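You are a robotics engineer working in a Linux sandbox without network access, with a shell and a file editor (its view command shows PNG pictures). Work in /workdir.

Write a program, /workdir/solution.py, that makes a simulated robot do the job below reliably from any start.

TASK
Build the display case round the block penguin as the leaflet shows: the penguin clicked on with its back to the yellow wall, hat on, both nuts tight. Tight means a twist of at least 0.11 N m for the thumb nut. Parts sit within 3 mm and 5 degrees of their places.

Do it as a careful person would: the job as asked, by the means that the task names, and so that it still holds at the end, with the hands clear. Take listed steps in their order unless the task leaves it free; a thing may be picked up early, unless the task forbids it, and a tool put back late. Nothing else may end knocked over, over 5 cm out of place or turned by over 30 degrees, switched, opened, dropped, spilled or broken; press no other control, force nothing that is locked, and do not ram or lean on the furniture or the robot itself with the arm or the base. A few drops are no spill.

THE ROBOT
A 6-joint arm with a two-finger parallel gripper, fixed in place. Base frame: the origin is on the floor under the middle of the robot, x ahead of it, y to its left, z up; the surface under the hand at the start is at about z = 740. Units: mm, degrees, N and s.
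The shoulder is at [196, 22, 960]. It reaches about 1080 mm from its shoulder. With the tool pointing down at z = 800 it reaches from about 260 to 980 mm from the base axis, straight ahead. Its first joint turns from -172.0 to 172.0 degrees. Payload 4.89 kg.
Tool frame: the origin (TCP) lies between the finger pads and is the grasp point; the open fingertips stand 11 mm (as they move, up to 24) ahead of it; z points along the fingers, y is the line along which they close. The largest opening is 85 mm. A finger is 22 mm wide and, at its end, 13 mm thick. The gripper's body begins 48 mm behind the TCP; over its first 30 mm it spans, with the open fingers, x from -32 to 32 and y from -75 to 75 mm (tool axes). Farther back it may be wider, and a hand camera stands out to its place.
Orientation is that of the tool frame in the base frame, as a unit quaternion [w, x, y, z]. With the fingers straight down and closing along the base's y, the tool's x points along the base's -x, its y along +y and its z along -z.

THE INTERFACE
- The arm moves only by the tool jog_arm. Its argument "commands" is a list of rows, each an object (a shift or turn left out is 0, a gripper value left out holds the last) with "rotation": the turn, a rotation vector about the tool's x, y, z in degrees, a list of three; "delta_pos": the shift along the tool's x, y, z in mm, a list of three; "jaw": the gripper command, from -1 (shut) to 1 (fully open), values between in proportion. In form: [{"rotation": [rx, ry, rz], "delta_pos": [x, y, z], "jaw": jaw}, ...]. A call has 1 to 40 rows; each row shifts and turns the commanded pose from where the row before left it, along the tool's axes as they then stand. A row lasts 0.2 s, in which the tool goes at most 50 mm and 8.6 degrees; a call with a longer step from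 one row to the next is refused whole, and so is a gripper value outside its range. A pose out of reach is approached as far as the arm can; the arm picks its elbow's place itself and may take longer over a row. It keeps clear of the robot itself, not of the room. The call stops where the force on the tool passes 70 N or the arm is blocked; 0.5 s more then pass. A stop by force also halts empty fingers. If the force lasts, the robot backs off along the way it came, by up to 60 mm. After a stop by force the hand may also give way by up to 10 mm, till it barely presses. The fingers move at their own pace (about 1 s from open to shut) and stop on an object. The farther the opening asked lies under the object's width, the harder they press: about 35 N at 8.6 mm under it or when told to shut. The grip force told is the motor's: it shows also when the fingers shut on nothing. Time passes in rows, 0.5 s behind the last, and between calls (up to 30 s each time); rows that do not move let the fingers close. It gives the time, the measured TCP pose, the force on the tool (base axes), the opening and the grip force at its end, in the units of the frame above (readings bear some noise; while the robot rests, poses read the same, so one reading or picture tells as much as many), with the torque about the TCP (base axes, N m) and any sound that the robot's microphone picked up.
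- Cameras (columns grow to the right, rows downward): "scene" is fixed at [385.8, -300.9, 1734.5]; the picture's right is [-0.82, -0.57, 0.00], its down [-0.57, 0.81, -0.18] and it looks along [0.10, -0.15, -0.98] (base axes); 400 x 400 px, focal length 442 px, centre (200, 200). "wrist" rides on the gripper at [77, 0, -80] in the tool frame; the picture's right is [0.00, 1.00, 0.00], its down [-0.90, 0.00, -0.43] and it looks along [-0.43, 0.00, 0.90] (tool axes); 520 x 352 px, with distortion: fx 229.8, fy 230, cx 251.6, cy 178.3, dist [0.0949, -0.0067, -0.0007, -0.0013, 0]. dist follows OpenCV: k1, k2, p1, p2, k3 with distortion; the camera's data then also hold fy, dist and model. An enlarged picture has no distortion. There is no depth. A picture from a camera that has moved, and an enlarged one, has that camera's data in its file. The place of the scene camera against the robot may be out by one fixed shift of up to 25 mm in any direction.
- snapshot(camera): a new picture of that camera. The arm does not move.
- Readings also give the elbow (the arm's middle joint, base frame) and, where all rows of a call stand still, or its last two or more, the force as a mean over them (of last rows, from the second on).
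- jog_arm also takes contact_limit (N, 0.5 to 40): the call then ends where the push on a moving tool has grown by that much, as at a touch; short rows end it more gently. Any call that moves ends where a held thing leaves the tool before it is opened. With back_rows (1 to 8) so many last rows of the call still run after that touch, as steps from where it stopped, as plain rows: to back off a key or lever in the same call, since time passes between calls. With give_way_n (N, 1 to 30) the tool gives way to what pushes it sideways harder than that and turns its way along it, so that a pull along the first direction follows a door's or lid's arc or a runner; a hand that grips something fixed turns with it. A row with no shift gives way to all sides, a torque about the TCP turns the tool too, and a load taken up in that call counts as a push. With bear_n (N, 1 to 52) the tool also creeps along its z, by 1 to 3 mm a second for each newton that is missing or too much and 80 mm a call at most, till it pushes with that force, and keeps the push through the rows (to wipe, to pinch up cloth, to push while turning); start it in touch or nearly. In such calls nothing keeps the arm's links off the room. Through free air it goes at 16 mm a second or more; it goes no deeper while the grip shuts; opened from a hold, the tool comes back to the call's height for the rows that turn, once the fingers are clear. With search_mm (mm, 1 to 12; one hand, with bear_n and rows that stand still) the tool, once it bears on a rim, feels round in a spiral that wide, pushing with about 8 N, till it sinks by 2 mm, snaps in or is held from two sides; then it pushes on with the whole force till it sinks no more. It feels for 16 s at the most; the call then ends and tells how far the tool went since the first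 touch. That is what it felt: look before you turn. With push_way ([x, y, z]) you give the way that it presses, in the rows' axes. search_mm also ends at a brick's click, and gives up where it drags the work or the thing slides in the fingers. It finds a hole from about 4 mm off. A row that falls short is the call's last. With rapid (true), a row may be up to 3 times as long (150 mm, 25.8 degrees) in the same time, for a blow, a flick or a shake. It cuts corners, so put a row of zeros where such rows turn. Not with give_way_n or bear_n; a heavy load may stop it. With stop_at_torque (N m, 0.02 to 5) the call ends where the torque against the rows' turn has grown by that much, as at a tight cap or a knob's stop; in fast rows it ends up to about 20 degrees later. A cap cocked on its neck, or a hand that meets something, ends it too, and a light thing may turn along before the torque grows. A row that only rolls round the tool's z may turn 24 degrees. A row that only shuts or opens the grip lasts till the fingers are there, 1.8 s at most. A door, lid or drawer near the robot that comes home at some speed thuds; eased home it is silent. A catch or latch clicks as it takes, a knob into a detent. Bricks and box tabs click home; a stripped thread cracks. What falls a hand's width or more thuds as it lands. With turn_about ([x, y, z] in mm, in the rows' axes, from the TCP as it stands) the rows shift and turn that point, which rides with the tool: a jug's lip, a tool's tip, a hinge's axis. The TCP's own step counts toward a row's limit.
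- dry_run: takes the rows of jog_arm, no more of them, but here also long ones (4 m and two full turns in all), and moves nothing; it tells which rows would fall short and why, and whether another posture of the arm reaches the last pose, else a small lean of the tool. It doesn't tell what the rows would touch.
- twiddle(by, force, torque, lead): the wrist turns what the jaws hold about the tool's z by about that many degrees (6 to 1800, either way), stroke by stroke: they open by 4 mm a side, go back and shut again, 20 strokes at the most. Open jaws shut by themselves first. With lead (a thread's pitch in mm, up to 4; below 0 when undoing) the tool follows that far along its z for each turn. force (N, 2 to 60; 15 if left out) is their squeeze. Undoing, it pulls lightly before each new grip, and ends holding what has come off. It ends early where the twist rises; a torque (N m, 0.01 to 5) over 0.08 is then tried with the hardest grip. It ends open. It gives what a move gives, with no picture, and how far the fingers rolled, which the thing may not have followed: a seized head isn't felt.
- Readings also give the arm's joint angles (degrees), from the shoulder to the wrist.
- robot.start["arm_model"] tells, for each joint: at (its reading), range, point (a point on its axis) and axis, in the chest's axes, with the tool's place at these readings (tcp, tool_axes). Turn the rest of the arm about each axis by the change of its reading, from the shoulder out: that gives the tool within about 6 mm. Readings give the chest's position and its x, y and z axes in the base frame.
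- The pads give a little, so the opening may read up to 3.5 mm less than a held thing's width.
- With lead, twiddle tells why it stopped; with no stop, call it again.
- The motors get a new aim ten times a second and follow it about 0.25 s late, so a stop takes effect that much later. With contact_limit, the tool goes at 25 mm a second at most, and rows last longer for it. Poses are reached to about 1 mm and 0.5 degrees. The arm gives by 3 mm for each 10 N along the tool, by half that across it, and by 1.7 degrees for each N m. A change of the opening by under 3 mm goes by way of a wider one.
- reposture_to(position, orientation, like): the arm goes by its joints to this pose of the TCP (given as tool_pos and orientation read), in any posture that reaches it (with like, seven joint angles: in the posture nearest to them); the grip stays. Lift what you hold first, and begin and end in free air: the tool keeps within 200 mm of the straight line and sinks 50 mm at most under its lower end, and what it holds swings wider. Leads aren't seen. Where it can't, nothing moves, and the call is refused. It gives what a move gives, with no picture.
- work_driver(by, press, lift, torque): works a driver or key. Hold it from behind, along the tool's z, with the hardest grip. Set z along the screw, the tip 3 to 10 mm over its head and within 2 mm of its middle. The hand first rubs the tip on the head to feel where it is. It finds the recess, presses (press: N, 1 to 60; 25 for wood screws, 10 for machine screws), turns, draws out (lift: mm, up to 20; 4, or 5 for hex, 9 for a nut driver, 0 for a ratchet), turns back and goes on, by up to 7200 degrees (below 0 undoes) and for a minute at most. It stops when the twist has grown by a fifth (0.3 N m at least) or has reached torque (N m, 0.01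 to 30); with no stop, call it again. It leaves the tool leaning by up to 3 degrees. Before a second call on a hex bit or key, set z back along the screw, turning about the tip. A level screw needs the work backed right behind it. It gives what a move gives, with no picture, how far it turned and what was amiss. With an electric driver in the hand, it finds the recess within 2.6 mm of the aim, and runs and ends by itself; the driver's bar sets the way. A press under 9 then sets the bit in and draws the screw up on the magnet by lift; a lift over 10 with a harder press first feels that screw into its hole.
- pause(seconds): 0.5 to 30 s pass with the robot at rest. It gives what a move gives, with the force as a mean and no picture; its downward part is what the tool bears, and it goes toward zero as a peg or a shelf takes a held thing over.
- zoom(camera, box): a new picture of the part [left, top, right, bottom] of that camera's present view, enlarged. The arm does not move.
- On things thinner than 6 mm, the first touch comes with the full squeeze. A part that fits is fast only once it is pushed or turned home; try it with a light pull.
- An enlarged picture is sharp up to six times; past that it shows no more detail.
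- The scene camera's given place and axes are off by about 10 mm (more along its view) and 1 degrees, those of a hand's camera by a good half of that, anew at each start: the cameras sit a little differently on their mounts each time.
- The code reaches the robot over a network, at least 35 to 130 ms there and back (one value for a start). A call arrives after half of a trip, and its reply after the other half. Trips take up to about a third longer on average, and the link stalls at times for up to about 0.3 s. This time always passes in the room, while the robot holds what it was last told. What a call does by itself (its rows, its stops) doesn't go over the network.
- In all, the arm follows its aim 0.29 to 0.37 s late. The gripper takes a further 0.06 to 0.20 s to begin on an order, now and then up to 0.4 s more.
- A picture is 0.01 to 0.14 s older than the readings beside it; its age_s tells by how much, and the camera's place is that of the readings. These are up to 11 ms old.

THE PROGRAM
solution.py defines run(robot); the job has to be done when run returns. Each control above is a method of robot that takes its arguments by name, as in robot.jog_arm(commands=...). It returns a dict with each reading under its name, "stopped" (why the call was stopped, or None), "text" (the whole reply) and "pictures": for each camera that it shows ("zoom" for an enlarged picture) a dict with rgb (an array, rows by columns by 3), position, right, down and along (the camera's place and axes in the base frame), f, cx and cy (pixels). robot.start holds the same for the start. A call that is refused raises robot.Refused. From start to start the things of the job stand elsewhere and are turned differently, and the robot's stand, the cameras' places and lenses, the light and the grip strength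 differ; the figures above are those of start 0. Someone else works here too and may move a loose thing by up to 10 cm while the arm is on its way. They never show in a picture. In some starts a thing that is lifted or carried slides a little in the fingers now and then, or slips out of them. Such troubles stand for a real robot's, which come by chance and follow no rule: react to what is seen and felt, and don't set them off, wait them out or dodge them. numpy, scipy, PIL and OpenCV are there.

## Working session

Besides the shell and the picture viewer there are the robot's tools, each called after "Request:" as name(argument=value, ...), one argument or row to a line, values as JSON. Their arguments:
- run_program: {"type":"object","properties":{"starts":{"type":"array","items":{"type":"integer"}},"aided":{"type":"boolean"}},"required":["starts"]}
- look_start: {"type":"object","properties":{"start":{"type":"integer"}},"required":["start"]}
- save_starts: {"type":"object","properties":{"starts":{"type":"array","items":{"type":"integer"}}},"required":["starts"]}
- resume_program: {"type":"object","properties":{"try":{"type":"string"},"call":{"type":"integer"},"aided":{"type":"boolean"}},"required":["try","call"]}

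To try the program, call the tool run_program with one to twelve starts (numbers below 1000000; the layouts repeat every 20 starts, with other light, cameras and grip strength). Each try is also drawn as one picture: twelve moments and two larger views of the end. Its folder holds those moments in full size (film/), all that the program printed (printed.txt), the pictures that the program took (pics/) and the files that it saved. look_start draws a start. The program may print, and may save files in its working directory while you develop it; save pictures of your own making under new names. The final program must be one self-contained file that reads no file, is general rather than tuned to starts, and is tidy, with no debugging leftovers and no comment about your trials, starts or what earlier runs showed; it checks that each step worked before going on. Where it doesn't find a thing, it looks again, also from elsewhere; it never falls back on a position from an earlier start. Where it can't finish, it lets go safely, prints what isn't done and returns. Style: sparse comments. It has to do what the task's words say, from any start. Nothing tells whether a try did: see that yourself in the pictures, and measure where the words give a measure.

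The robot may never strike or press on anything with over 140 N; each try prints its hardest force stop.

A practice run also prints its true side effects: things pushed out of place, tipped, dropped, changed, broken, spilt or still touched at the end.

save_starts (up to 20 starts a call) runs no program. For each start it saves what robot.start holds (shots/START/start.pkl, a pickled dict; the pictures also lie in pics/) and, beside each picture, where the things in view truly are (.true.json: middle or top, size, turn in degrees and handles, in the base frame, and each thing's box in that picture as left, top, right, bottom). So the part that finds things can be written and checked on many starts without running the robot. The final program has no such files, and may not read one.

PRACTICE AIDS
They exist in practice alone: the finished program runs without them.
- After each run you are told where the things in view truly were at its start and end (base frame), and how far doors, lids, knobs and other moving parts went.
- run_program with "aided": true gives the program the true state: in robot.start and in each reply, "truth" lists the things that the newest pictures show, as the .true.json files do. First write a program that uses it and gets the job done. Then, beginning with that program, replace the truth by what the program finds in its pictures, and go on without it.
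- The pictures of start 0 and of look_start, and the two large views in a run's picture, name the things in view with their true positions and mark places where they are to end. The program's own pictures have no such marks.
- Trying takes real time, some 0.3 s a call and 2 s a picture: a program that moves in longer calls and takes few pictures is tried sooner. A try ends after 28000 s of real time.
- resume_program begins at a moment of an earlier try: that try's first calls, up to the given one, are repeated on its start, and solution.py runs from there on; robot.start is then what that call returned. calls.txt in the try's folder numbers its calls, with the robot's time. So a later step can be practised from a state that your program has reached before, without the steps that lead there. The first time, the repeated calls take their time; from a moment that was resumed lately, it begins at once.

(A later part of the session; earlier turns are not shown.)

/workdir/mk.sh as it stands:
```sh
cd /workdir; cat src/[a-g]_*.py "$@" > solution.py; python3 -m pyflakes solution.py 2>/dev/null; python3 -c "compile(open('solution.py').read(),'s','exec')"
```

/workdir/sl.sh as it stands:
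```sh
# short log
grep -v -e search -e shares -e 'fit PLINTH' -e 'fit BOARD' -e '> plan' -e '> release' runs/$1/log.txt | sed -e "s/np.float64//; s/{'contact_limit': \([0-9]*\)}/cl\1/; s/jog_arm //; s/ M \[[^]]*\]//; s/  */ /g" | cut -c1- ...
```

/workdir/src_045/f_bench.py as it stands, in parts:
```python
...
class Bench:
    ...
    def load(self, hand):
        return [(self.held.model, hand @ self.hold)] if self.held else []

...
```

```bash
cd /workdir && sh sl.sh 044_start77 170 | grep -n -e 'POST' -e '> ' | sed -n 8,30p; cat e44.py; cat sh.py
```

```text
25:[ 41 98s] {} -> None [324.9, -407.4, 945.7] F [0.13, 0.07, 0.09] w 36.9 0.0 
26:[ 43 101s] f015 fit POST v [14] 0.97 n207 d [ 0.4 -0.1 0. -0. 0. -0. ] at [ 324.1 -408. 745.6] yaw -133.2 tilt 0.0 ERR [-0.9 0. -2.4] low -2.4 yaw -0 tilt 0
27:[ 45 107s] {} -> None [325.1, -407.4, 834.0] F [-0.01, -0.08, -0.2] w 18.1 37.9 
28:[ 46 107s] f016 fit POST v [15] 0.99 n160 d [-0.8 -0.1 -0. 0.1 0.1 -0.1] at [ 323.9 -407.9 745.6] yaw -133.2 tilt 0.1 ERR [-1.1 0.1 -2.4] low -2.4 yaw -0 tilt 0
29:[ 47 110s] > insert left post
30:[ 52 128s] {} -> None [611.8, -505.3, 818.0] F [0.13, -0.22, -0.28] w 34.5 0.1 
32:[ 52 128s] > recover left post
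33:[ 53 131s] > hunt left post
34:[ 55 137s] {} -> None [516.1, -516.3, 947.1] F [-0.16, 0.03, 0.16] w 85.0 0.0 
35:[ 62 150s] f017 measure POST v [16, 17, 18] 0.90 n794 d [ 4.3 1.1 3.2 1.5 -5.2 0.1] at [ 639.3 -471.1 747.1] yaw 64.8 tilt 90.0 ERR [-0.7 0.6 -1.9] low -1.8 yaw 13 tilt 9
36:[ 62 150s] > examine left post
37:[ 68 171s] f018 measure POST v [19, 20] 0.95 n589 d [-0.1 -0.3 0.4 -0.1 -0. 0. ] at [ 639.2 -471.6 747. ] yaw 145.4 tilt 90.0 ERR [-0.8 0.1 -2. ] low -1.9 yaw 3 tilt 90
39:[ 68 171s] > look_round left post
40:[ 68 171s] > find_leaflet
41:[ 80 186s] > survey
48:[ 80 186s] > examine penguin
54:[ 86 203s] > loose_grip left post
55:[ 86 203s] > swap left post
56:[ 86 203s] > recover left post
57:[ 86 203s] > examine left post
58:[ 92 233s] f021 measure POST v [27, 28] 0.95 n599 d [-0.2 0.3 -0.1 -0. -0. -0.1] at [ 276.3 -459. 745.8] yaw -133.2 tilt 0.0 ERR [-0.7 0. -2.2] low -2.2 yaw -0 tilt 0
59:[ 92 233s] > look_round left post
60:[ 92 233s] > find_clutter left post
# how often a part lying by the board's rim can be taken at all
from es import *
run='043_start75';st=pickle.load(open(sorted(glob.glob(f'runs/{run}/s0*.pkl'))[0],'rb'))
j=mkjob(run,st);j.keep_out=surroundings((205,0),(370,0))
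for p in j.parts: p.T=None
rng=np.random.default_rng(1)
LIES={'penguin':[(0,0),(90,0),(-90,0),(0,90)],'hat':[(0,0),(90,0)],'left post':[(90,0)],'left pane':[(90,0)],'lid':[(0,0)],'left nut':[(0,0),(90,0),(180,0)]}
for name in sys.argv[1:]:
    p=[q for q in j.parts if q.name==name][0];m=p.model;t=time.time()
    for zone in ('side','front','back','far'):
        out=''
        for k in range(12):
            while True:
                lie=LIES[name][rng.integers(len(LIES[name]))]
                yaw=rng.uniform(0,360) if k%2 else 90*rng.integers(4)+rng.normal()*5
                R=turn(z=yaw)@turn(*lie,0)@shift(*-m.centre);P=apply(R,m.corners);g=rng.uniform(0,14)
                x,y={'side':(300+g-P[:,0].min(),rng.uniform(-100,100)),'far':(-300-g-P[:,0].max(),rng.uniform(-100,100)),
                     'front':(rng.uniform(-100,150),-155-g/2-P[:,1].max()),'back':(rng.uniform(-250,250),155+g-P[:,1].min())}[zone]
                T=shift(x,y,-8-P[:,2].min())@R;Q=apply(T,m.corners)
                if zone=='side' and Q[:,0].max()>368 or zone=='back' and Q[:,1].max()>206:
                    if rng.random()<0.02: T=None;break
                    continue
                break
            if T is None: out+='-';continue
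            p.T=j.board@T
            ok=any(j.room(p,U@g.pose,U,g.width,(18,12,7),8) for g in grips(m) for U in twins(m,p.T))
            out+='g' if ok else 'l' if j.loose_grip(p) else 'X'
        print(name,zone,out,'%.0fs'%(time.time()-t),flush=True)
    p.T=None
import sys,cv2,glob,numpy as np
ims=[cv2.imread(glob.glob(f'runs/*{a.split(":")[0]}/f{int(a.split(":")[1]):03d}_*.jpg')[0]) for a in sys.argv[1:]]
ims=[cv2.resize(i,(624,422),interpolation=cv2.INTER_AREA) for i in ims]
while len(ims)%2: ims.append(ims[0]*0)
cv2.imwrite('v/a.png',np.vstack([np.hstack(ims[i:i+2]) for i in range(0,len(ims),2)]))
```

```bash
cd /workdir && for s in 71 80 76; do sh sl.sh 044_start$s 120 | grep -e 'measure POST' | head -4; done; python3 sh.py 044_start77:17 044_start77:18 044_start71:17 044_start71:18
```

```text
[ 39 94s] f014 measure POST v [12, 13] 0.85 n536 d [-0.3 -0. -0. 0. -0. 0.3] at [ 395. -384.7 746. ] yaw -135.9 tilt 0.0
[ 62 152s] f017 measure POST v [16, 17, 18] 0.82 n681 d [ 3.7 -6.7 3.5 2.3 2.3 53.1] at [ 776.7 -389.9 752.2] yaw -47.3 
[ 62 152s] f018 measure POST v [16, 17, 18] 0.90 n702 d [-2.9 -1.3 -2. -1.2 3.8 14.6] at [ 855.5 -328.6 747. ] yaw 133.3
[ 62 152s] f019 measure POST v [16, 17, 18] 0.87 n601 d [ 13. -5.5 -9.1 -5.1 -17.4 -14.5] at [ 782. -396.4 747. ] yaw 13
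[ 39 92s] f014 measure POST v [12, 13] 0.88 n556 d [ 0.5 0.3 -0.2 0. 0. -0.1] at [ 297.4 -498.6 746.6] yaw -135.3 tilt 0
[ 62 148s] f017 measure POST v [16, 17, 18] 0.86 n799 d [-1.6 1.7 5.3 0.6 -1.8 0. ] at [ 188. -674.5 747.5] yaw 51.1 til
[ 62 148s] f018 measure POST v [16, 17, 18] 0.87 n803 d [-3. 0.1 -1.3 0.9 0.2 -0. ] at [ 257.3 -746.5 747.5] yaw 52.4 ti
[ 62 148s] f019 measure POST v [16, 17, 18] 0.77 n711 d [-4.9 -2.9 -3.6 -0.8 1. 7.4] at [ 246.1 -736.8 747.2] yaw 43.3 t
[ 39 92s] f014 measure POST v [12, 13] 0.92 n581 d [ 0.5 0.2 -0.1 -0. -0. 0.2] at [ 305.7 -395.3 746.4] yaw -137.1 tilt 
[ 62 147s] f017 measure POST v [16, 17, 18] 0.88 n819 d [ 2.9 -0.8 -2.2 -0.2 -2.8 11.8] at [ 270. -621. 747.9] yaw 40.0 
[ 62 147s] f018 measure POST v [16, 17, 18] 0.88 n812 d [-3.1 3.1 -1.4 2. 1.2 78.2] at [ 205.3 -544.7 748. ] yaw -139.7 
[ 62 147s] f019 measure POST v [16, 17, 18] 0.88 n815 d [-13.1 3.1 7.6 6.5 6.5 77.5] at [ 205.2 -544.8 748. ] yaw -139.7
```

View /workdir/v/a.png

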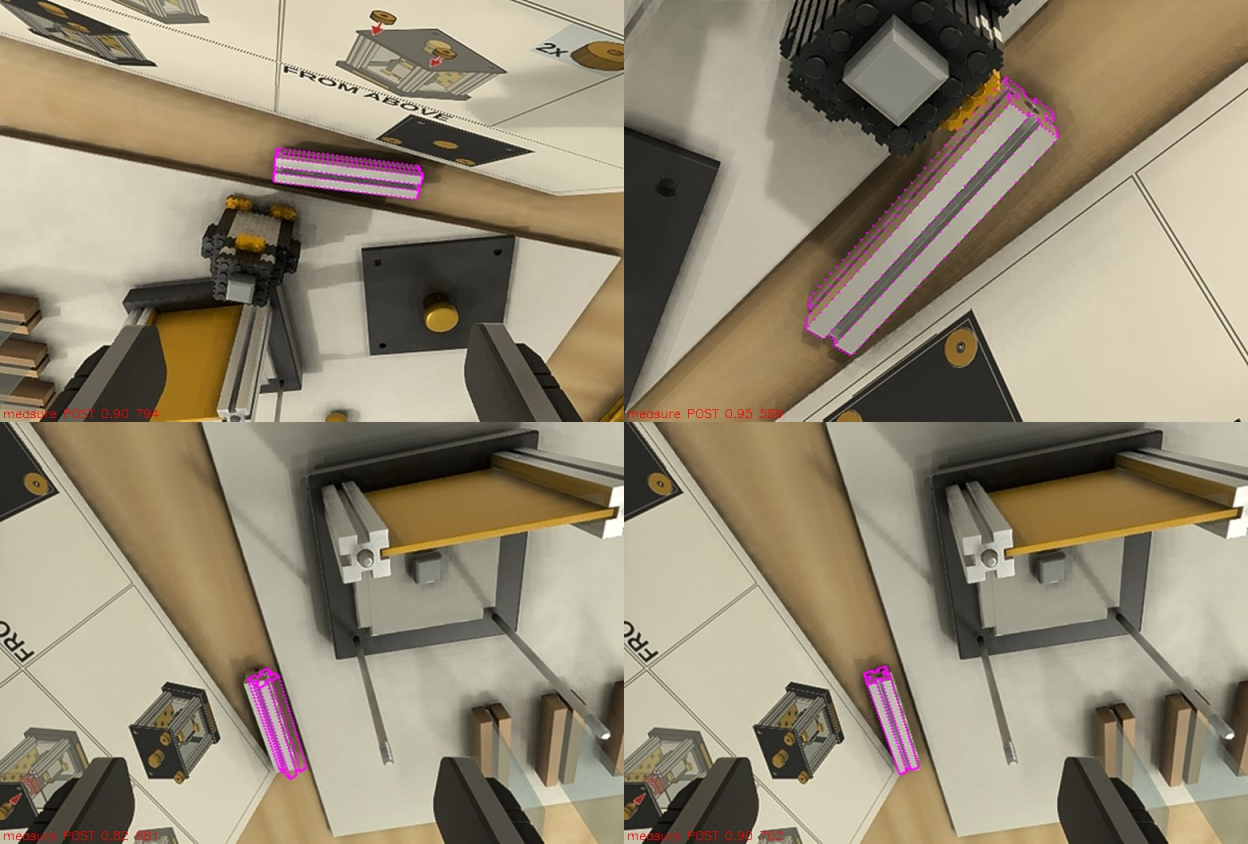

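```bash
cd /workdir && sh mk.sh dbg.py && df -h /workdir | tail -1 && du -sh runs
```

```text
/dev/vda        252G   12G   70G  15% /
11G	runs
```

Request:
run_program(
  starts=[91,92,93,94,95,96,97,98,99,100,101,102],
  aided=true,
)

```text
start 91: the program ran to its end; ended at 1199 s after 436 calls; force stops 0; side effects: none; picture: runs/046_start91/film.png
truly, at the start (base frame, mm): case plinth middle [642.0, -348.0, 815.0], turned 130.0 degrees; corner post middle [395.0, -384.0, 798.0], turned -136.0 degrees; corner post middle [345.0, -432.0, 798.0], turned -136.0 degrees; acrylic pane middle [671.0, -108.0, 797.0], turned -136.0 degrees; acrylic pane middle [709.0, -148.0, 797.0], turned -136.0 degrees; acrylic pane middle [747.0, -187.0, 797.0], turned -136.0 degrees; case lid middle [410.0, -513.0, 761.0], turned 5.0 degrees; block penguin middle [469.0, -329.0, 786.0], turned -38.0 degrees; red bobble hat middle [567.0, -482.0, 760.0], turned 122.0 degrees; thumb nut middle [516.0, -206.0, 755.0], turned 133.0 degrees; thumb nut middle [649.0, -84.0, 755.0], turned -125.0 degrees; black two-by-four brick middle [945.0, 204.0, 746.0], turned -135.0 degrees; case work board middle [602.0, -325.0, 754.0], turned -136.0 degrees; black two-by-four brick middle [989.0, 113.0, 746.0], turned -133.0 degrees
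truly, at the end (base frame, mm): case plinth middle [643.0, -348.0, 815.0], turned 131.0 degrees; corner post middle [647.0, -283.0, 818.0], turned -50.0 degrees; case lid middle [642.0, -348.0, 881.0], turned -50.0 degrees; thumb nut middle [708.0, -353.0, 880.0], turned 13.0 degrees; thumb nut middle [648.0, -283.0, 880.0], turned 36.0 degrees; case work board middle [602.0, -325.0, 754.0], turned -136.0 degrees; case leaflet middle [830.0, -553.0, 873.0], turned -125.0 degrees
right nut: stopped in row 8: the held thing left the tool; the commanded pose is now the measured one
The case is built.
cpu 154 wall 1232 pics 116

start 92: the program ran to its end; ended at 1152 s after 401 calls; force stops 0; side effects: none; picture: runs/046_start92/film.png
truly, at the start (base frame, mm): case plinth middle [557.0, -423.0, 815.0], turned 43.0 degrees; corner post middle [391.0, -546.0, 798.0], turned -135.0 degrees; corner post middle [342.0, -595.0, 798.0], turned -135.0 degrees; acrylic pane middle [659.0, -262.0, 797.0], turned -135.0 degrees; acrylic pane middle [698.0, -300.0, 797.0], turned -135.0 degrees; acrylic pane middle [737.0, -339.0, 797.0], turned -135.0 degrees; case lid middle [643.0, -568.0, 761.0], turned 64.0 degrees; block penguin middle [294.0, -536.0, 782.0], turned -143.0 degrees; red bobble hat middle [722.0, -203.0, 760.0], turned 8.0 degrees; thumb nut middle [711.0, -423.0, 755.0], turned -78.0 degrees; thumb nut middle [778.0, -243.0, 755.0], turned -164.0 degrees; folded yellow t-shirt middle [223.0, -795.0, 771.0], turned -134.0 degrees; folded yellow t-shirt middle [233.0, -799.0, 750.0], turned -136.0 degrees
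truly, at the end (base frame, mm): case plinth middle [557.0, -423.0, 815.0], turned 43.0 degrees; corner post middle [622.0, -424.0, 818.0], turned -47.0 degrees; case lid middle [557.0, -422.0, 881.0], turned -47.0 degrees; thumb nut middle [622.0, -425.0, 880.0], turned 121.0 degrees; thumb nut middle [555.0, -488.0, 880.0], turned 150.0 degrees; case work board middle [596.0, -480.0, 754.0], turned -135.0 degrees; case leaflet middle [770.0, -743.0, 873.0], turned -142.0 degrees
The case is built.
cpu 115 wall 1166 pics 107

start 93: the program ran to its end; ended at 1126 s after 432 calls; force stops 0; side effects: none; picture: runs/046_start93/film.png
truly, at the start (base frame, mm): case plinth middle [584.0, -408.0, 815.0], turned -136.0 degrees; corner post middle [416.0, -507.0, 798.0], turned -136.0 degrees; corner post middle [365.0, -555.0, 798.0], turned -136.0 degrees; acrylic pane middle [692.0, -231.0, 797.0], turned -136.0 degrees; acrylic pane middle [730.0, -271.0, 797.0], turned -136.0 degrees; acrylic pane middle [768.0, -311.0, 797.0], turned -136.0 degrees; case lid middle [547.0, -641.0, 761.0], turned -151.0 degrees; block penguin middle [683.0, -566.0, 786.0], turned -86.0 degrees; red bobble hat middle [759.0, -181.0, 760.0], turned -43.0 degrees; thumb nut middle [712.0, -455.0, 755.0], turned -151.0 degrees; thumb nut middle [619.0, -238.0, 755.0], turned -88.0 degrees; case work board middle [622.0, -448.0, 754.0], turned -136.0 degrees
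truly, at the end (base frame, mm): case plinth middle [584.0, -407.0, 815.0], turned -137.0 degrees; corner post middle [586.0, -341.0, 818.0], turned -48.0 degrees; corner post middle [518.0, -404.0, 818.0], turned -46.0 degrees; acrylic pane middle [550.0, -438.0, 817.0], turned -47.0 degrees; case lid middle [584.0, -407.0, 881.0], turned 43.0 degrees; block penguin middle [581.0, -404.0, 811.0], turned -137.0 degrees; thumb nut middle [586.0, -342.0, 880.0], turned -15.0 degrees; thumb nut middle [519.0, -404.0, 880.0], turned 180.0 degrees; case work board middle [622.0, -448.0, 754.0], turned -136.0 degrees
The case is built.
cpu 102 wall 1175 pics 108

start 94: the program ran to its end; ended at 1307 s after 469 calls; force stops 0; side effects: none; picture: runs/046_start94/film.png
truly, at the start (base frame, mm): case plinth middle [474.0, -525.0, 815.0], turned 149.0 degrees; corner post middle [244.0, -470.0, 798.0], turned -135.0 degrees; corner post middle [194.0, -520.0, 798.0], turned -135.0 degrees; acrylic pane middle [514.0, -188.0, 797.0], turned -135.0 degrees; acrylic pane middle [553.0, -227.0, 797.0], turned -135.0 degrees; acrylic pane middle [591.0, -266.0, 797.0], turned -135.0 degrees; case lid middle [310.0, -657.0, 761.0], turned 155.0 degrees; block penguin middle [352.0, -308.0, 786.0], turned 144.0 degrees; red bobble hat middle [537.0, -354.0, 760.0], turned 131.0 degrees; thumb nut middle [294.0, -365.0, 755.0], turned 38.0 degrees; thumb nut middle [671.0, -378.0, 755.0], turned 62.0 degrees; case work board middle [449.0, -407.0, 754.0], turned -135.0 degrees; case leaflet middle [702.0, -605.0, 873.0], turned -129.0 degrees
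truly, at the end (base frame, mm): case plinth middle [474.0, -525.0, 815.0], turned 149.0 degrees; corner post middle [538.0, -510.0, 818.0], turned -32.0 degrees; corner post middle [459.0, -462.0, 818.0], turned -30.0 degrees; acrylic pane middle [498.0, -486.0, 817.0], turned 149.0 degrees; acrylic pane middle [435.0, -501.0, 817.0], turned 59.0 degrees; case lid middle [475.0, -525.0, 881.0], turned 58.0 degrees; block penguin middle [477.0, -522.0, 811.0], turned 149.0 degrees; thumb nut middle [459.0, -462.0, 880.0], turned -45.0 degrees; thumb nut middle [538.0, -510.0, 880.0], turned -28.0 degrees; case work board middle [449.0, -407.0, 754.0], turned -135.0 degrees; case leaflet middle [702.0, -605.0, 873.0], turned -129.0 degrees
penguin: stopped in row 8: the held thing left the tool; the commanded pose is now the measured one
lid: stopped in row 8: the held thing left the tool; the commanded pose is now the measured one
The case is built.
cpu 146 wall 1327 pics 129

start 95: the program ran to its end; ended at 1157 s after 438 calls; force stops 0; side effects: none; picture: runs/046_start95/film.png
truly, at the start (base frame, mm): case plinth middle [420.0, -262.0, 815.0], turned -136.0 degrees; corner post middle [253.0, -362.0, 798.0], turned -136.0 degrees; corner post middle [203.0, -411.0, 798.0], turned -136.0 degrees; acrylic pane middle [525.0, -84.0, 797.0], turned -136.0 degrees; acrylic pane middle [564.0, -123.0, 797.0], turned -136.0 degrees; acrylic pane middle [602.0, -162.0, 797.0], turned -136.0 degrees; case lid middle [336.0, -531.0, 761.0], turned 49.0 degrees; block penguin middle [277.0, -313.0, 786.0], turned 141.0 degrees; red bobble hat middle [661.0, -332.0, 758.0], turned -54.0 degrees; thumb nut middle [626.0, -276.0,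 755.0], turned -24.0 degrees; thumb nut middle [500.0, -157.0, 755.0], turned -45.0 degrees; folded yellow t-shirt middle [117.0, -618.0, 771.0], turned -134.0 degrees; folded yellow t-shirt middle [127.0, -623.0, 750.0], turned -136.0 degrees; case work board middle [458.0, -301.0, 754.0], turned -136.0 degrees
truly, at the end (base frame, mm): case plinth middle [420.0, -259.0, 815.0], turned -136.0 degrees; case lid middle [420.0, -258.0, 881.0], turned -136.0 degrees; thumb nut middle [355.0, -258.0, 880.0], turned -163.0 degrees; thumb nut middle [422.0, -194.0, 880.0], turned -8.0 degrees; case work board middle [458.0, -301.0, 754.0], turned -136.0 degrees
The case is built.
cpu 109 wall 1190 pics 116

start 96: the program ran to its end; ended at 1107 s after 390 calls; force stops 0; side effects: none; picture: runs/046_start96/film.png
truly, at the start (base frame, mm): case plinth middle [556.0, -363.0, 815.0], turned 128.0 degrees; corner post middle [306.0, -395.0, 798.0], turned -137.0 degrees; corner post middle [254.0, -442.0, 798.0], turned -137.0 degrees; acrylic pane middle [587.0, -124.0, 797.0], turned -137.0 degrees; acrylic pane middle [624.0, -164.0, 797.0], turned -137.0 degrees; acrylic pane middle [661.0, -205.0, 797.0], turned -137.0 degrees; case lid middle [367.0, -507.0, 761.0], turned 118.0 degrees; block penguin middle [340.0, -362.0, 786.0], turned -54.0 degrees; red bobble hat middle [355.0, -256.0, 757.0], turned -126.0 degrees; thumb nut middle [421.0, -290.0, 755.0], turned -62.0 degrees; thumb nut middle [480.0, -248.0, 755.0], turned -170.0 degrees; black two-by-four brick middle [874.0, 204.0, 746.0], turned -135.0 degrees; black two-by-four brick middle [919.0, 112.0, 746.0], turned -133.0 degrees; black two-by-four brick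 middle [911.0, 169.0, 746.0], turned 43.0 degrees
truly, at the end (base frame, mm): case plinth middle [556.0, -363.0, 815.0], turned 128.0 degrees; corner post middle [620.0, -371.0, 818.0], turned -51.0 degrees; corner post middle [563.0, -299.0, 818.0], turned -52.0 degrees; acrylic pane middle [592.0, -336.0, 817.0], turned -52.0 degrees; acrylic pane middle [527.0, -328.0, 817.0], turned 38.0 degrees; acrylic pane middle [584.0, -400.0, 817.0], turned 38.0 degrees; case lid middle [555.0, -364.0, 881.0], turned 38.0 degrees; block penguin middle [559.0, -361.0, 811.0], turned 128.0 degrees; thumb nut middle [620.0, -371.0, 880.0], turned -167.0 degrees; thumb nut middle [563.0, -299.0, 880.0], turned -138.0 degrees; case work board middle [514.0, -340.0, 754.0], turned -137.0 degrees; case leaflet middle [631.0, -628.0, 873.0], turned -135.0 degrees
The case is built.
cpu 103 wall 1130 pics 104

start 97: the program ran to its end; ended at 1082 s after 389 calls; force stops 0; side effects: none; picture: runs/046_start97/film.png
truly, at the start (base frame, mm): case plinth middle [531.0, -340.0, 815.0], turned -113.0 degrees; corner post middle [325.0, -408.0, 798.0], turned -133.0 degrees; corner post middle [277.0, -459.0, 798.0], turned -133.0 degrees; acrylic pane middle [585.0, -117.0, 797.0], turned -133.0 degrees; acrylic pane middle [625.0, -154.0, 797.0], turned -133.0 degrees; acrylic pane middle [665.0, -192.0, 797.0], turned -133.0 degrees; case lid middle [473.0, -518.0, 761.0], turned 156.0 degrees; block penguin middle [607.0, -433.0, 786.0], turned 46.0 degrees; red bobble hat middle [489.0, -141.0, 758.0], turned 23.0 degrees; thumb nut middle [376.0, -366.0, 755.0], turned -44.0 degrees; thumb nut middle [605.0, -45.0, 755.0], turned -129.0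 degrees; case work board middle [528.0, -337.0, 754.0], turned -133.0 degrees
truly, at the end (base frame, mm): case plinth middle [530.0, -340.0, 815.0], turned -113.0 degrees; corner post middle [506.0, -280.0, 818.0], turned -22.0 degrees; corner post middle [470.0, -364.0, 818.0], turned -23.0 degrees; acrylic pane middle [488.0, -323.0, 817.0], turned 67.0 degrees; acrylic pane middle [548.0, -298.0, 817.0], turned -23.0 degrees; case lid middle [531.0, -341.0, 881.0], turned 67.0 degrees; block penguin middle [527.0, -339.0, 811.0], turned -113.0 degrees; thumb nut middle [506.0, -280.0, 880.0], turned -108.0 degrees; thumb nut middle [470.0, -365.0, 880.0], turned 35.0 degrees; case work board middle [528.0, -337.0, 754.0], turned -133.0 degrees; case leaflet middle [734.0, -560.0, 873.0], turned -137.0 degrees
The case is built.
cpu 100 wall 1096 pics 107

start 98: the program ran to its end; ended at 1039 s after 383 calls; force stops 0; side effects: none; picture: runs/046_start98/film.png
truly, at the start (base frame, mm): case plinth middle [350.0, -421.0, 815.0], turned 39.0 degrees; corner post middle [223.0, -470.0, 798.0], turned -137.0 degrees; corner post middle [171.0, -518.0, 798.0], turned -137.0 degrees; acrylic pane middle [503.0, -199.0, 797.0], turned -137.0 degrees; acrylic pane middle [540.0, -240.0, 797.0], turned -137.0 degrees; acrylic pane middle [578.0, -280.0, 797.0], turned -137.0 degrees; case lid middle [323.0, -623.0, 761.0], turned -133.0 degrees; block penguin middle [606.0, -393.0, 786.0], turned -6.0 degrees; red bobble hat middle [386.0, -525.0, 760.0], turned 16.0 degrees; thumb nut middle [485.0, -360.0, 755.0], turned 137.0 degrees; thumb nut middle [530.0, -468.0, 755.0], turned -176.0 degrees; case work board middle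 [430.0, -415.0, 754.0], turned -137.0 degrees; folded yellow t-shirt middle [81.0, -724.0, 771.0], turned -134.0 degrees
truly, at the end (base frame, mm): case plinth middle [351.0, -421.0, 815.0], turned 39.0 degrees; corner post middle [343.0, -485.0, 818.0], turned -53.0 degrees; acrylic pane middle [315.0, -450.0, 817.0], turned -51.0 degrees; case lid middle [351.0, -421.0, 881.0], turned 129.0 degrees; thumb nut middle [415.0, -427.0, 880.0], turned -58.0 degrees; thumb nut middle [344.0, -485.0, 880.0], turned 86.0 degrees; case work board middle [430.0, -415.0, 754.0], turned -137.0 degrees; case leaflet middle [705.0, -606.0, 873.0], turned -123.0 degrees
The case is built.
cpu 109 wall 1086 pics 104

start 99: the program ran to its end; ended at 1177 s after 439 calls; force stops 0; side effects: none; picture: runs/046_start99/film.png
truly, at the start (base frame, mm): case plinth middle [397.0, -443.0, 815.0], turned 47.0 degrees; corner post middle [194.0, -504.0, 798.0], turned -136.0 degrees; corner post middle [143.0, -552.0, 798.0], turned -136.0 degrees; acrylic pane middle [469.0, -228.0, 797.0], turned -136.0 degrees; acrylic pane middle [507.0, -267.0, 797.0], turned -136.0 degrees; acrylic pane middle [545.0, -307.0, 797.0], turned -136.0 degrees; case lid middle [366.0, -624.0, 761.0], turned -123.0 degrees; block penguin middle [191.0, -603.0, 786.0], turned 115.0 degrees; red bobble hat middle [569.0, -453.0, 760.0], turned -82.0 degrees; thumb nut middle [244.0, -572.0, 755.0], turned -41.0 degrees; thumb nut middle [231.0, -521.0, 755.0], turned -65.0 degrees; folded yellow t-shirt middle [46.0, -760.0, 771.0], turned -134.0 degrees; folded yellow t-shirt middle [56.0, -764.0, 750.0], turned -136.0 degrees
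truly, at the end (base frame, mm): case plinth middle [398.0, -443.0, 815.0], turned 47.0 degrees; corner post middle [400.0, -507.0, 818.0], turned -43.0 degrees; corner post middle [463.0, -440.0, 818.0], turned -43.0 degrees; acrylic pane middle [428.0, -409.0, 817.0], turned -42.0 degrees; case lid middle [397.0, -443.0, 881.0], turned 137.0 degrees; block penguin middle [400.0, -445.0, 811.0], turned 47.0 degrees; thumb nut middle [400.0, -508.0, 880.0], turned -155.0 degrees; thumb nut middle [463.0, -440.0, 880.0], turned -173.0 degrees; case work board middle [400.0, -444.0, 754.0], turned -136.0 degrees; case leaflet middle [679.0, -594.0, 873.0], turned -133.0 degrees
right post: stopped in row 13: the held thing left the tool; the commanded pose is now the measured one
The case is built.
cpu 118 wall 1188 pics 120

start 100: the program ran to its end; ended at 1162 s after 445 calls; force stops 0; side effects: none; picture: runs/046_start100/film.png
truly, at the start (base frame, mm): case plinth middle [463.0, -407.0, 815.0], turned 133.0 degrees; corner post middle [296.0, -499.0, 798.0], turned -135.0 degrees; corner post middle [246.0, -548.0, 798.0], turned -135.0 degrees; acrylic pane middle [567.0, -218.0, 797.0], turned -135.0 degrees; acrylic pane middle [606.0, -257.0, 797.0], turned -135.0 degrees; acrylic pane middle [644.0, -296.0, 797.0], turned -135.0 degrees; case lid middle [361.0, -682.0, 761.0], turned -147.0 degrees; block penguin middle [386.0, -505.0, 786.0], turned -123.0 degrees; red bobble hat middle [589.0, -480.0, 760.0], turned 12.0 degrees; thumb nut middle [370.0, -326.0, 747.0], turned 141.0 degrees; thumb nut middle [337.0, -440.0, 755.0], turned -36.0 degrees; case work board middle [501.0, -436.0, 754.0], turned -135.0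 degrees
truly, at the end (base frame, mm): case plinth middle [464.0, -408.0, 815.0], turned 133.0 degrees; corner post middle [466.0, -342.0, 818.0], turned -47.0 degrees; case lid middle [464.0, -408.0, 881.0], turned 133.0 degrees; thumb nut middle [466.0, -343.0, 880.0], turned 86.0 degrees; thumb nut middle [529.0, -410.0, 880.0], turned -18.0 degrees; case work board middle [501.0, -436.0, 754.0], turned -135.0 degrees; case leaflet middle [747.0, -634.0, 873.0], turned -136.0 degrees
The case is built.
cpu 125 wall 1171 pics 121

start 101: the program ran to its end; ended at 1065 s after 385 calls; force stops 0; side effects: none; picture: runs/046_start101/film.png
truly, at the start (base frame, mm): case plinth middle [467.0, -387.0, 815.0], turned -56.0 degrees; corner post middle [345.0, -496.0, 798.0], turned -139.0 degrees; corner post middle [292.0, -542.0, 798.0], turned -139.0 degrees; acrylic pane middle [634.0, -234.0, 797.0], turned -139.0 degrees; acrylic pane middle [670.0, -275.0, 797.0], turned -139.0 degrees; acrylic pane middle [706.0, -317.0, 797.0], turned -139.0 degrees; case lid middle [390.0, -664.0, 761.0], turned 116.0 degrees; block penguin middle [627.0, -518.0, 786.0], turned -21.0 degrees; red bobble hat middle [586.0, -636.0, 757.0], turned 130.0 degrees; thumb nut middle [438.0, -519.0, 755.0], turned 51.0 degrees; thumb nut middle [732.0, -491.0, 755.0], turned -18.0 degrees
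truly, at the end (base frame, mm): case plinth middle [468.0, -386.0, 815.0], turned -56.0 degrees; case lid middle [468.0, -386.0, 881.0], turned 34.0 degrees; thumb nut middle [456.0, -450.0, 880.0], turned -67.0 degrees; thumb nut middle [404.0, -374.0, 880.0], turned -93.0 degrees; case work board middle [554.0, -447.0, 754.0], turned -139.0 degrees; case leaflet middle [777.0, -671.0, 873.0], turned -138.0 degrees
The case is built.
cpu 103 wall 1087 pics 105

start 102: the program ran to its end; ended at 1106 s after 389 calls; force stops 0; side effects: none; picture: runs/046_start102/film.png
truly, at the start (base frame, mm): case plinth middle [500.0, -394.0, 815.0], turned -135.0 degrees; corner post middle [334.0, -497.0, 798.0], turned -135.0 degrees; corner post middle [285.0, -547.0, 798.0], turned -135.0 degrees; acrylic pane middle [603.0, -214.0, 797.0], turned -135.0 degrees; acrylic pane middle [642.0, -253.0, 797.0], turned -135.0 degrees; acrylic pane middle [681.0, -292.0, 797.0], turned -135.0 degrees; case lid middle [429.0, -683.0, 761.0], turned -173.0 degrees; block penguin middle [622.0, -554.0, 786.0], turned 116.0 degrees; red bobble hat middle [558.0, -477.0, 760.0], turned 30.0 degrees; thumb nut middle [498.0, -530.0, 755.0], turned 16.0 degrees; thumb nut middle [725.0, -233.0, 755.0], turned -129.0 degrees; case work board middle [539.0, -433.0, 754.0], turned -135.0 degrees
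truly, at the end (base frame, mm): case plinth middle [500.0, -393.0, 815.0], turned -135.0 degrees; case lid middle [500.0, -394.0, 881.0], turned 45.0 degrees; thumb nut middle [500.0, -328.0, 880.0], turned 70.0 degrees; thumb nut middle [435.0, -393.0, 880.0], turned 91.0 degrees; case work board middle [539.0, -433.0, 754.0], turned -135.0 degrees
The case is built.
cpu 116 wall 1167 pics 104
```

```bash
cd /workdir && export OMP_NUM_THREADS=1 && cat e28.py && python3 e28.py 046 && python3 - <<'E'
import pickle,glob
v=pickle.load(open(sorted(glob.glob('runs/046_start94/v*.pkl'))[-25],'rb'))
for t in v['truth'][:3]: print(t)
E
```

```text
import pickle,glob,sys,numpy as np,re
for run in sys.argv[1:]:
  for d in sorted(glob.glob(f'runs/{run}*')):
    out={0:[],1:[]};pl=None
    for f in sorted(glob.glob(d+'/v[0-9]*.pkl')):
        tr=pickle.load(open(f,'rb'))['truth'] or []
        for t in tr:
            if t['name']=='case plinth': pl=t
        if pl is None: continue
        for t in tr:
            if t['name']=='corner post' and abs(t['foot_top_z'][0]-768)<2:
                a=np.radians(pl['yaw']);dx=np.array(t['centre'][:2])-pl['centre'][:2];x=dx@[np.cos(a),np.sin(a)]
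                e=(t['yaw']-pl['yaw']+45)%90-45;k=int(x>0)
                if not out[k] or abs(out[k][-1][1]-e)>0.7: out[k].append((int(f[-7:-4]),round(e,1)))
    print(d,out)
runs/046_start100 {0: [(38, 0.0), (79, 5.0), (84, 1.0)], 1: [(46, 0.0), (79, -3.0), (84, 0.0)]}
runs/046_start101 {0: [(38, 1.0), (55, 0.0), (74, 1.0)], 1: [(47, 0.0), (64, 2.0), (74, 0.0)]}
runs/046_start102 {0: [(37, 0.0)], 1: [(45, 1.0)]}
runs/046_start91 {0: [(38, -1.0), (54, 5.0), (71, -1.0)], 1: [(46, -1.0), (62, 0.0), (71, 3.0), (77, -1.0)]}
runs/046_start92 {0: [(35, 1.0), (52, 0.0), (69, 1.0)], 1: [(44, 1.0), (69, 0.0)]}
runs/046_start93 {0: [(37, 0.0), (55, 4.0), (71, -6.0), (75, -1.0)], 1: [(46, 0.0), (63, 1.0), (71, 4.0), (79, 1.0)]}
runs/046_start94 {0: [(50, 0.0), (67, -1.0)], 1: [(59, -1.0), (86, 1.0)]}
runs/046_start95 {0: [(35, 0.0), (54, 1.0), (59, 7.0), (60, 6.0), (67, 2.0), (84, -5.0), (88, -1.0)], 1: [(44, 1.0), (60, 0.0), (75, 1.0)]}
runs/046_start96 {0: [(38, 0.0), (73, 1.0)], 1: [(48, 0.0), (65, 1.0), (73, 0.0)]}
runs/046_start97 {0: [(38, 0.0), (96, 1.0)], 1: [(47, 0.0)]}
runs/046_start98 {0: [(39, 0.0), (57, 1.0), (73, -2.0)], 1: [(49, 0.0), (73, 2.0)]}
runs/046_start99 {0: [(34, 0.0), (66, -1.0), (89, 0.0)], 1: [(58, 0.0), (75, 1.0), (89, 0.0)]}
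{'name': 'case plinth', 'centre': [474.0, -525.0, 815.0], 'size': [124.0, 124.0, 135.0], 'yaw': 149.0, 'tilt': 0, 'foot_top_z': [748.0, 883.0]}
{'name': 'corner post', 'centre': [538.0, -510.0, 818.0], 'size': [18.0, 18.0, 100.0], 'yaw': -32.0, 'tilt': 0, 'foot_top_z': [768.0, 868.0]}
{'name': 'corner post', 'centre': [459.0, -462.0, 818.0], 'size': [18.0, 18.0, 100.0], 'yaw': -30.0, 'tilt': 0, 'foot_top_z': [768.0, 868.0]}
```

```bash
cd /workdir && export OMP_NUM_THREADS=1 && cat > chk.py <<'E'
# last-seen true error of every part against its seat (aided runs)
import pickle,glob,sys,numpy as np
SEATS=[('pen','block penguin',0,-3.8,811,360,0),('hat','red bobble hat',0,0,851,90,0),('pL','corner post',-46,-46,818,90,0),('pR','corner post',46,-46,818,90,0),
('nL','acrylic pane',-46,0,817.5,180,90),('nR','acrylic pane',46,0,817.5,180,90),('nF','acrylic pane',0,-46,817.5,180,0),('lid','case lid',0,0,881.5,90,0),('uL','thumb nut',-46,-46,880,1,0),('uR','thumb nut',46,-46,880,1,0)]
for run in sys.argv[1:]:
  for d in sorted(glob.glob(f'runs/{run}*')):
    last={};pl=None
    for f in sorted(glob.glob(d+'/v[0-9]*.pkl')):
        tr=pickle.load(open(f,'rb'))['truth'] or []
        for t in tr:
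            if t['name']=='case plinth': pl=t
        if pl is None: continue
        a=np.radians(pl['yaw']);R=np.array([[np.cos(a),np.sin(a)],[-np.sin(a),np.cos(a)]])
        for t in tr:
            p=np.r_[R@(np.array(t['centre'][:2])-pl['centre'][:2]),t['centre'][2]]
            for k,n,x,y,z,sym,y0 in SEATS:
                e=p-[x,y,z]
                if n==t['name'] and np.hypot(*e[:2])<12 and abs(e[2])<20:
                    last[k]=(np.hypot(*e[:2]),e[2],(t.get('yaw',0)-pl['yaw']-y0+sym/2)%sym-sym/2,t.get('tilt',0))
    bad=[f'{k}:{np.round(v,1)}' for k,v in last.items() if v[0]>2.1 or abs(v[1])>1.2 or abs(v[2])>2.5 or v[3]>1]
    print(d[5:],'missing',[s[0] for s in SEATS if s[0] not in last],'off',bad)
E
python3 chk.py 046 042 040
```

```text
046_start100 missing [] off []
046_start101 missing [] off []
046_start102 missing [] off []
046_start91 missing [] off []
046_start92 missing [] off []
046_start93 missing [] off []
046_start94 missing [] off []
046_start95 missing [] off []
046_start96 missing [] off []
046_start97 missing [] off []
046_start98 missing [] off []
046_start99 missing [] off []
042_start69 missing [] off []
042_start70 missing [] off ['pL:[ 1.  0. -4.  0.]', 'pR:[1. 0. 3. 0.]']
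042_start71 missing [] off []
042_start72 missing [] off []
042_start73 missing [] off []
042_start74 missing [] off []
042_start75 missing [] off ['pR:[1.1 0.  6.  0. ]']
042_start76 missing [] off []
042_start77 missing [] off []
042_start78 missing ['pR', 'nL', 'nR', 'nF', 'lid', 'uL', 'uR'] off []
042_start79 missing [] off []
042_start80 missing [] off []
040_start63 missing [] off []
040_start64 missing [] off []
040_start65 missing [] off []
040_start66 missing [] off []
040_start67 missing [] off []
040_start68 missing [] off []
```

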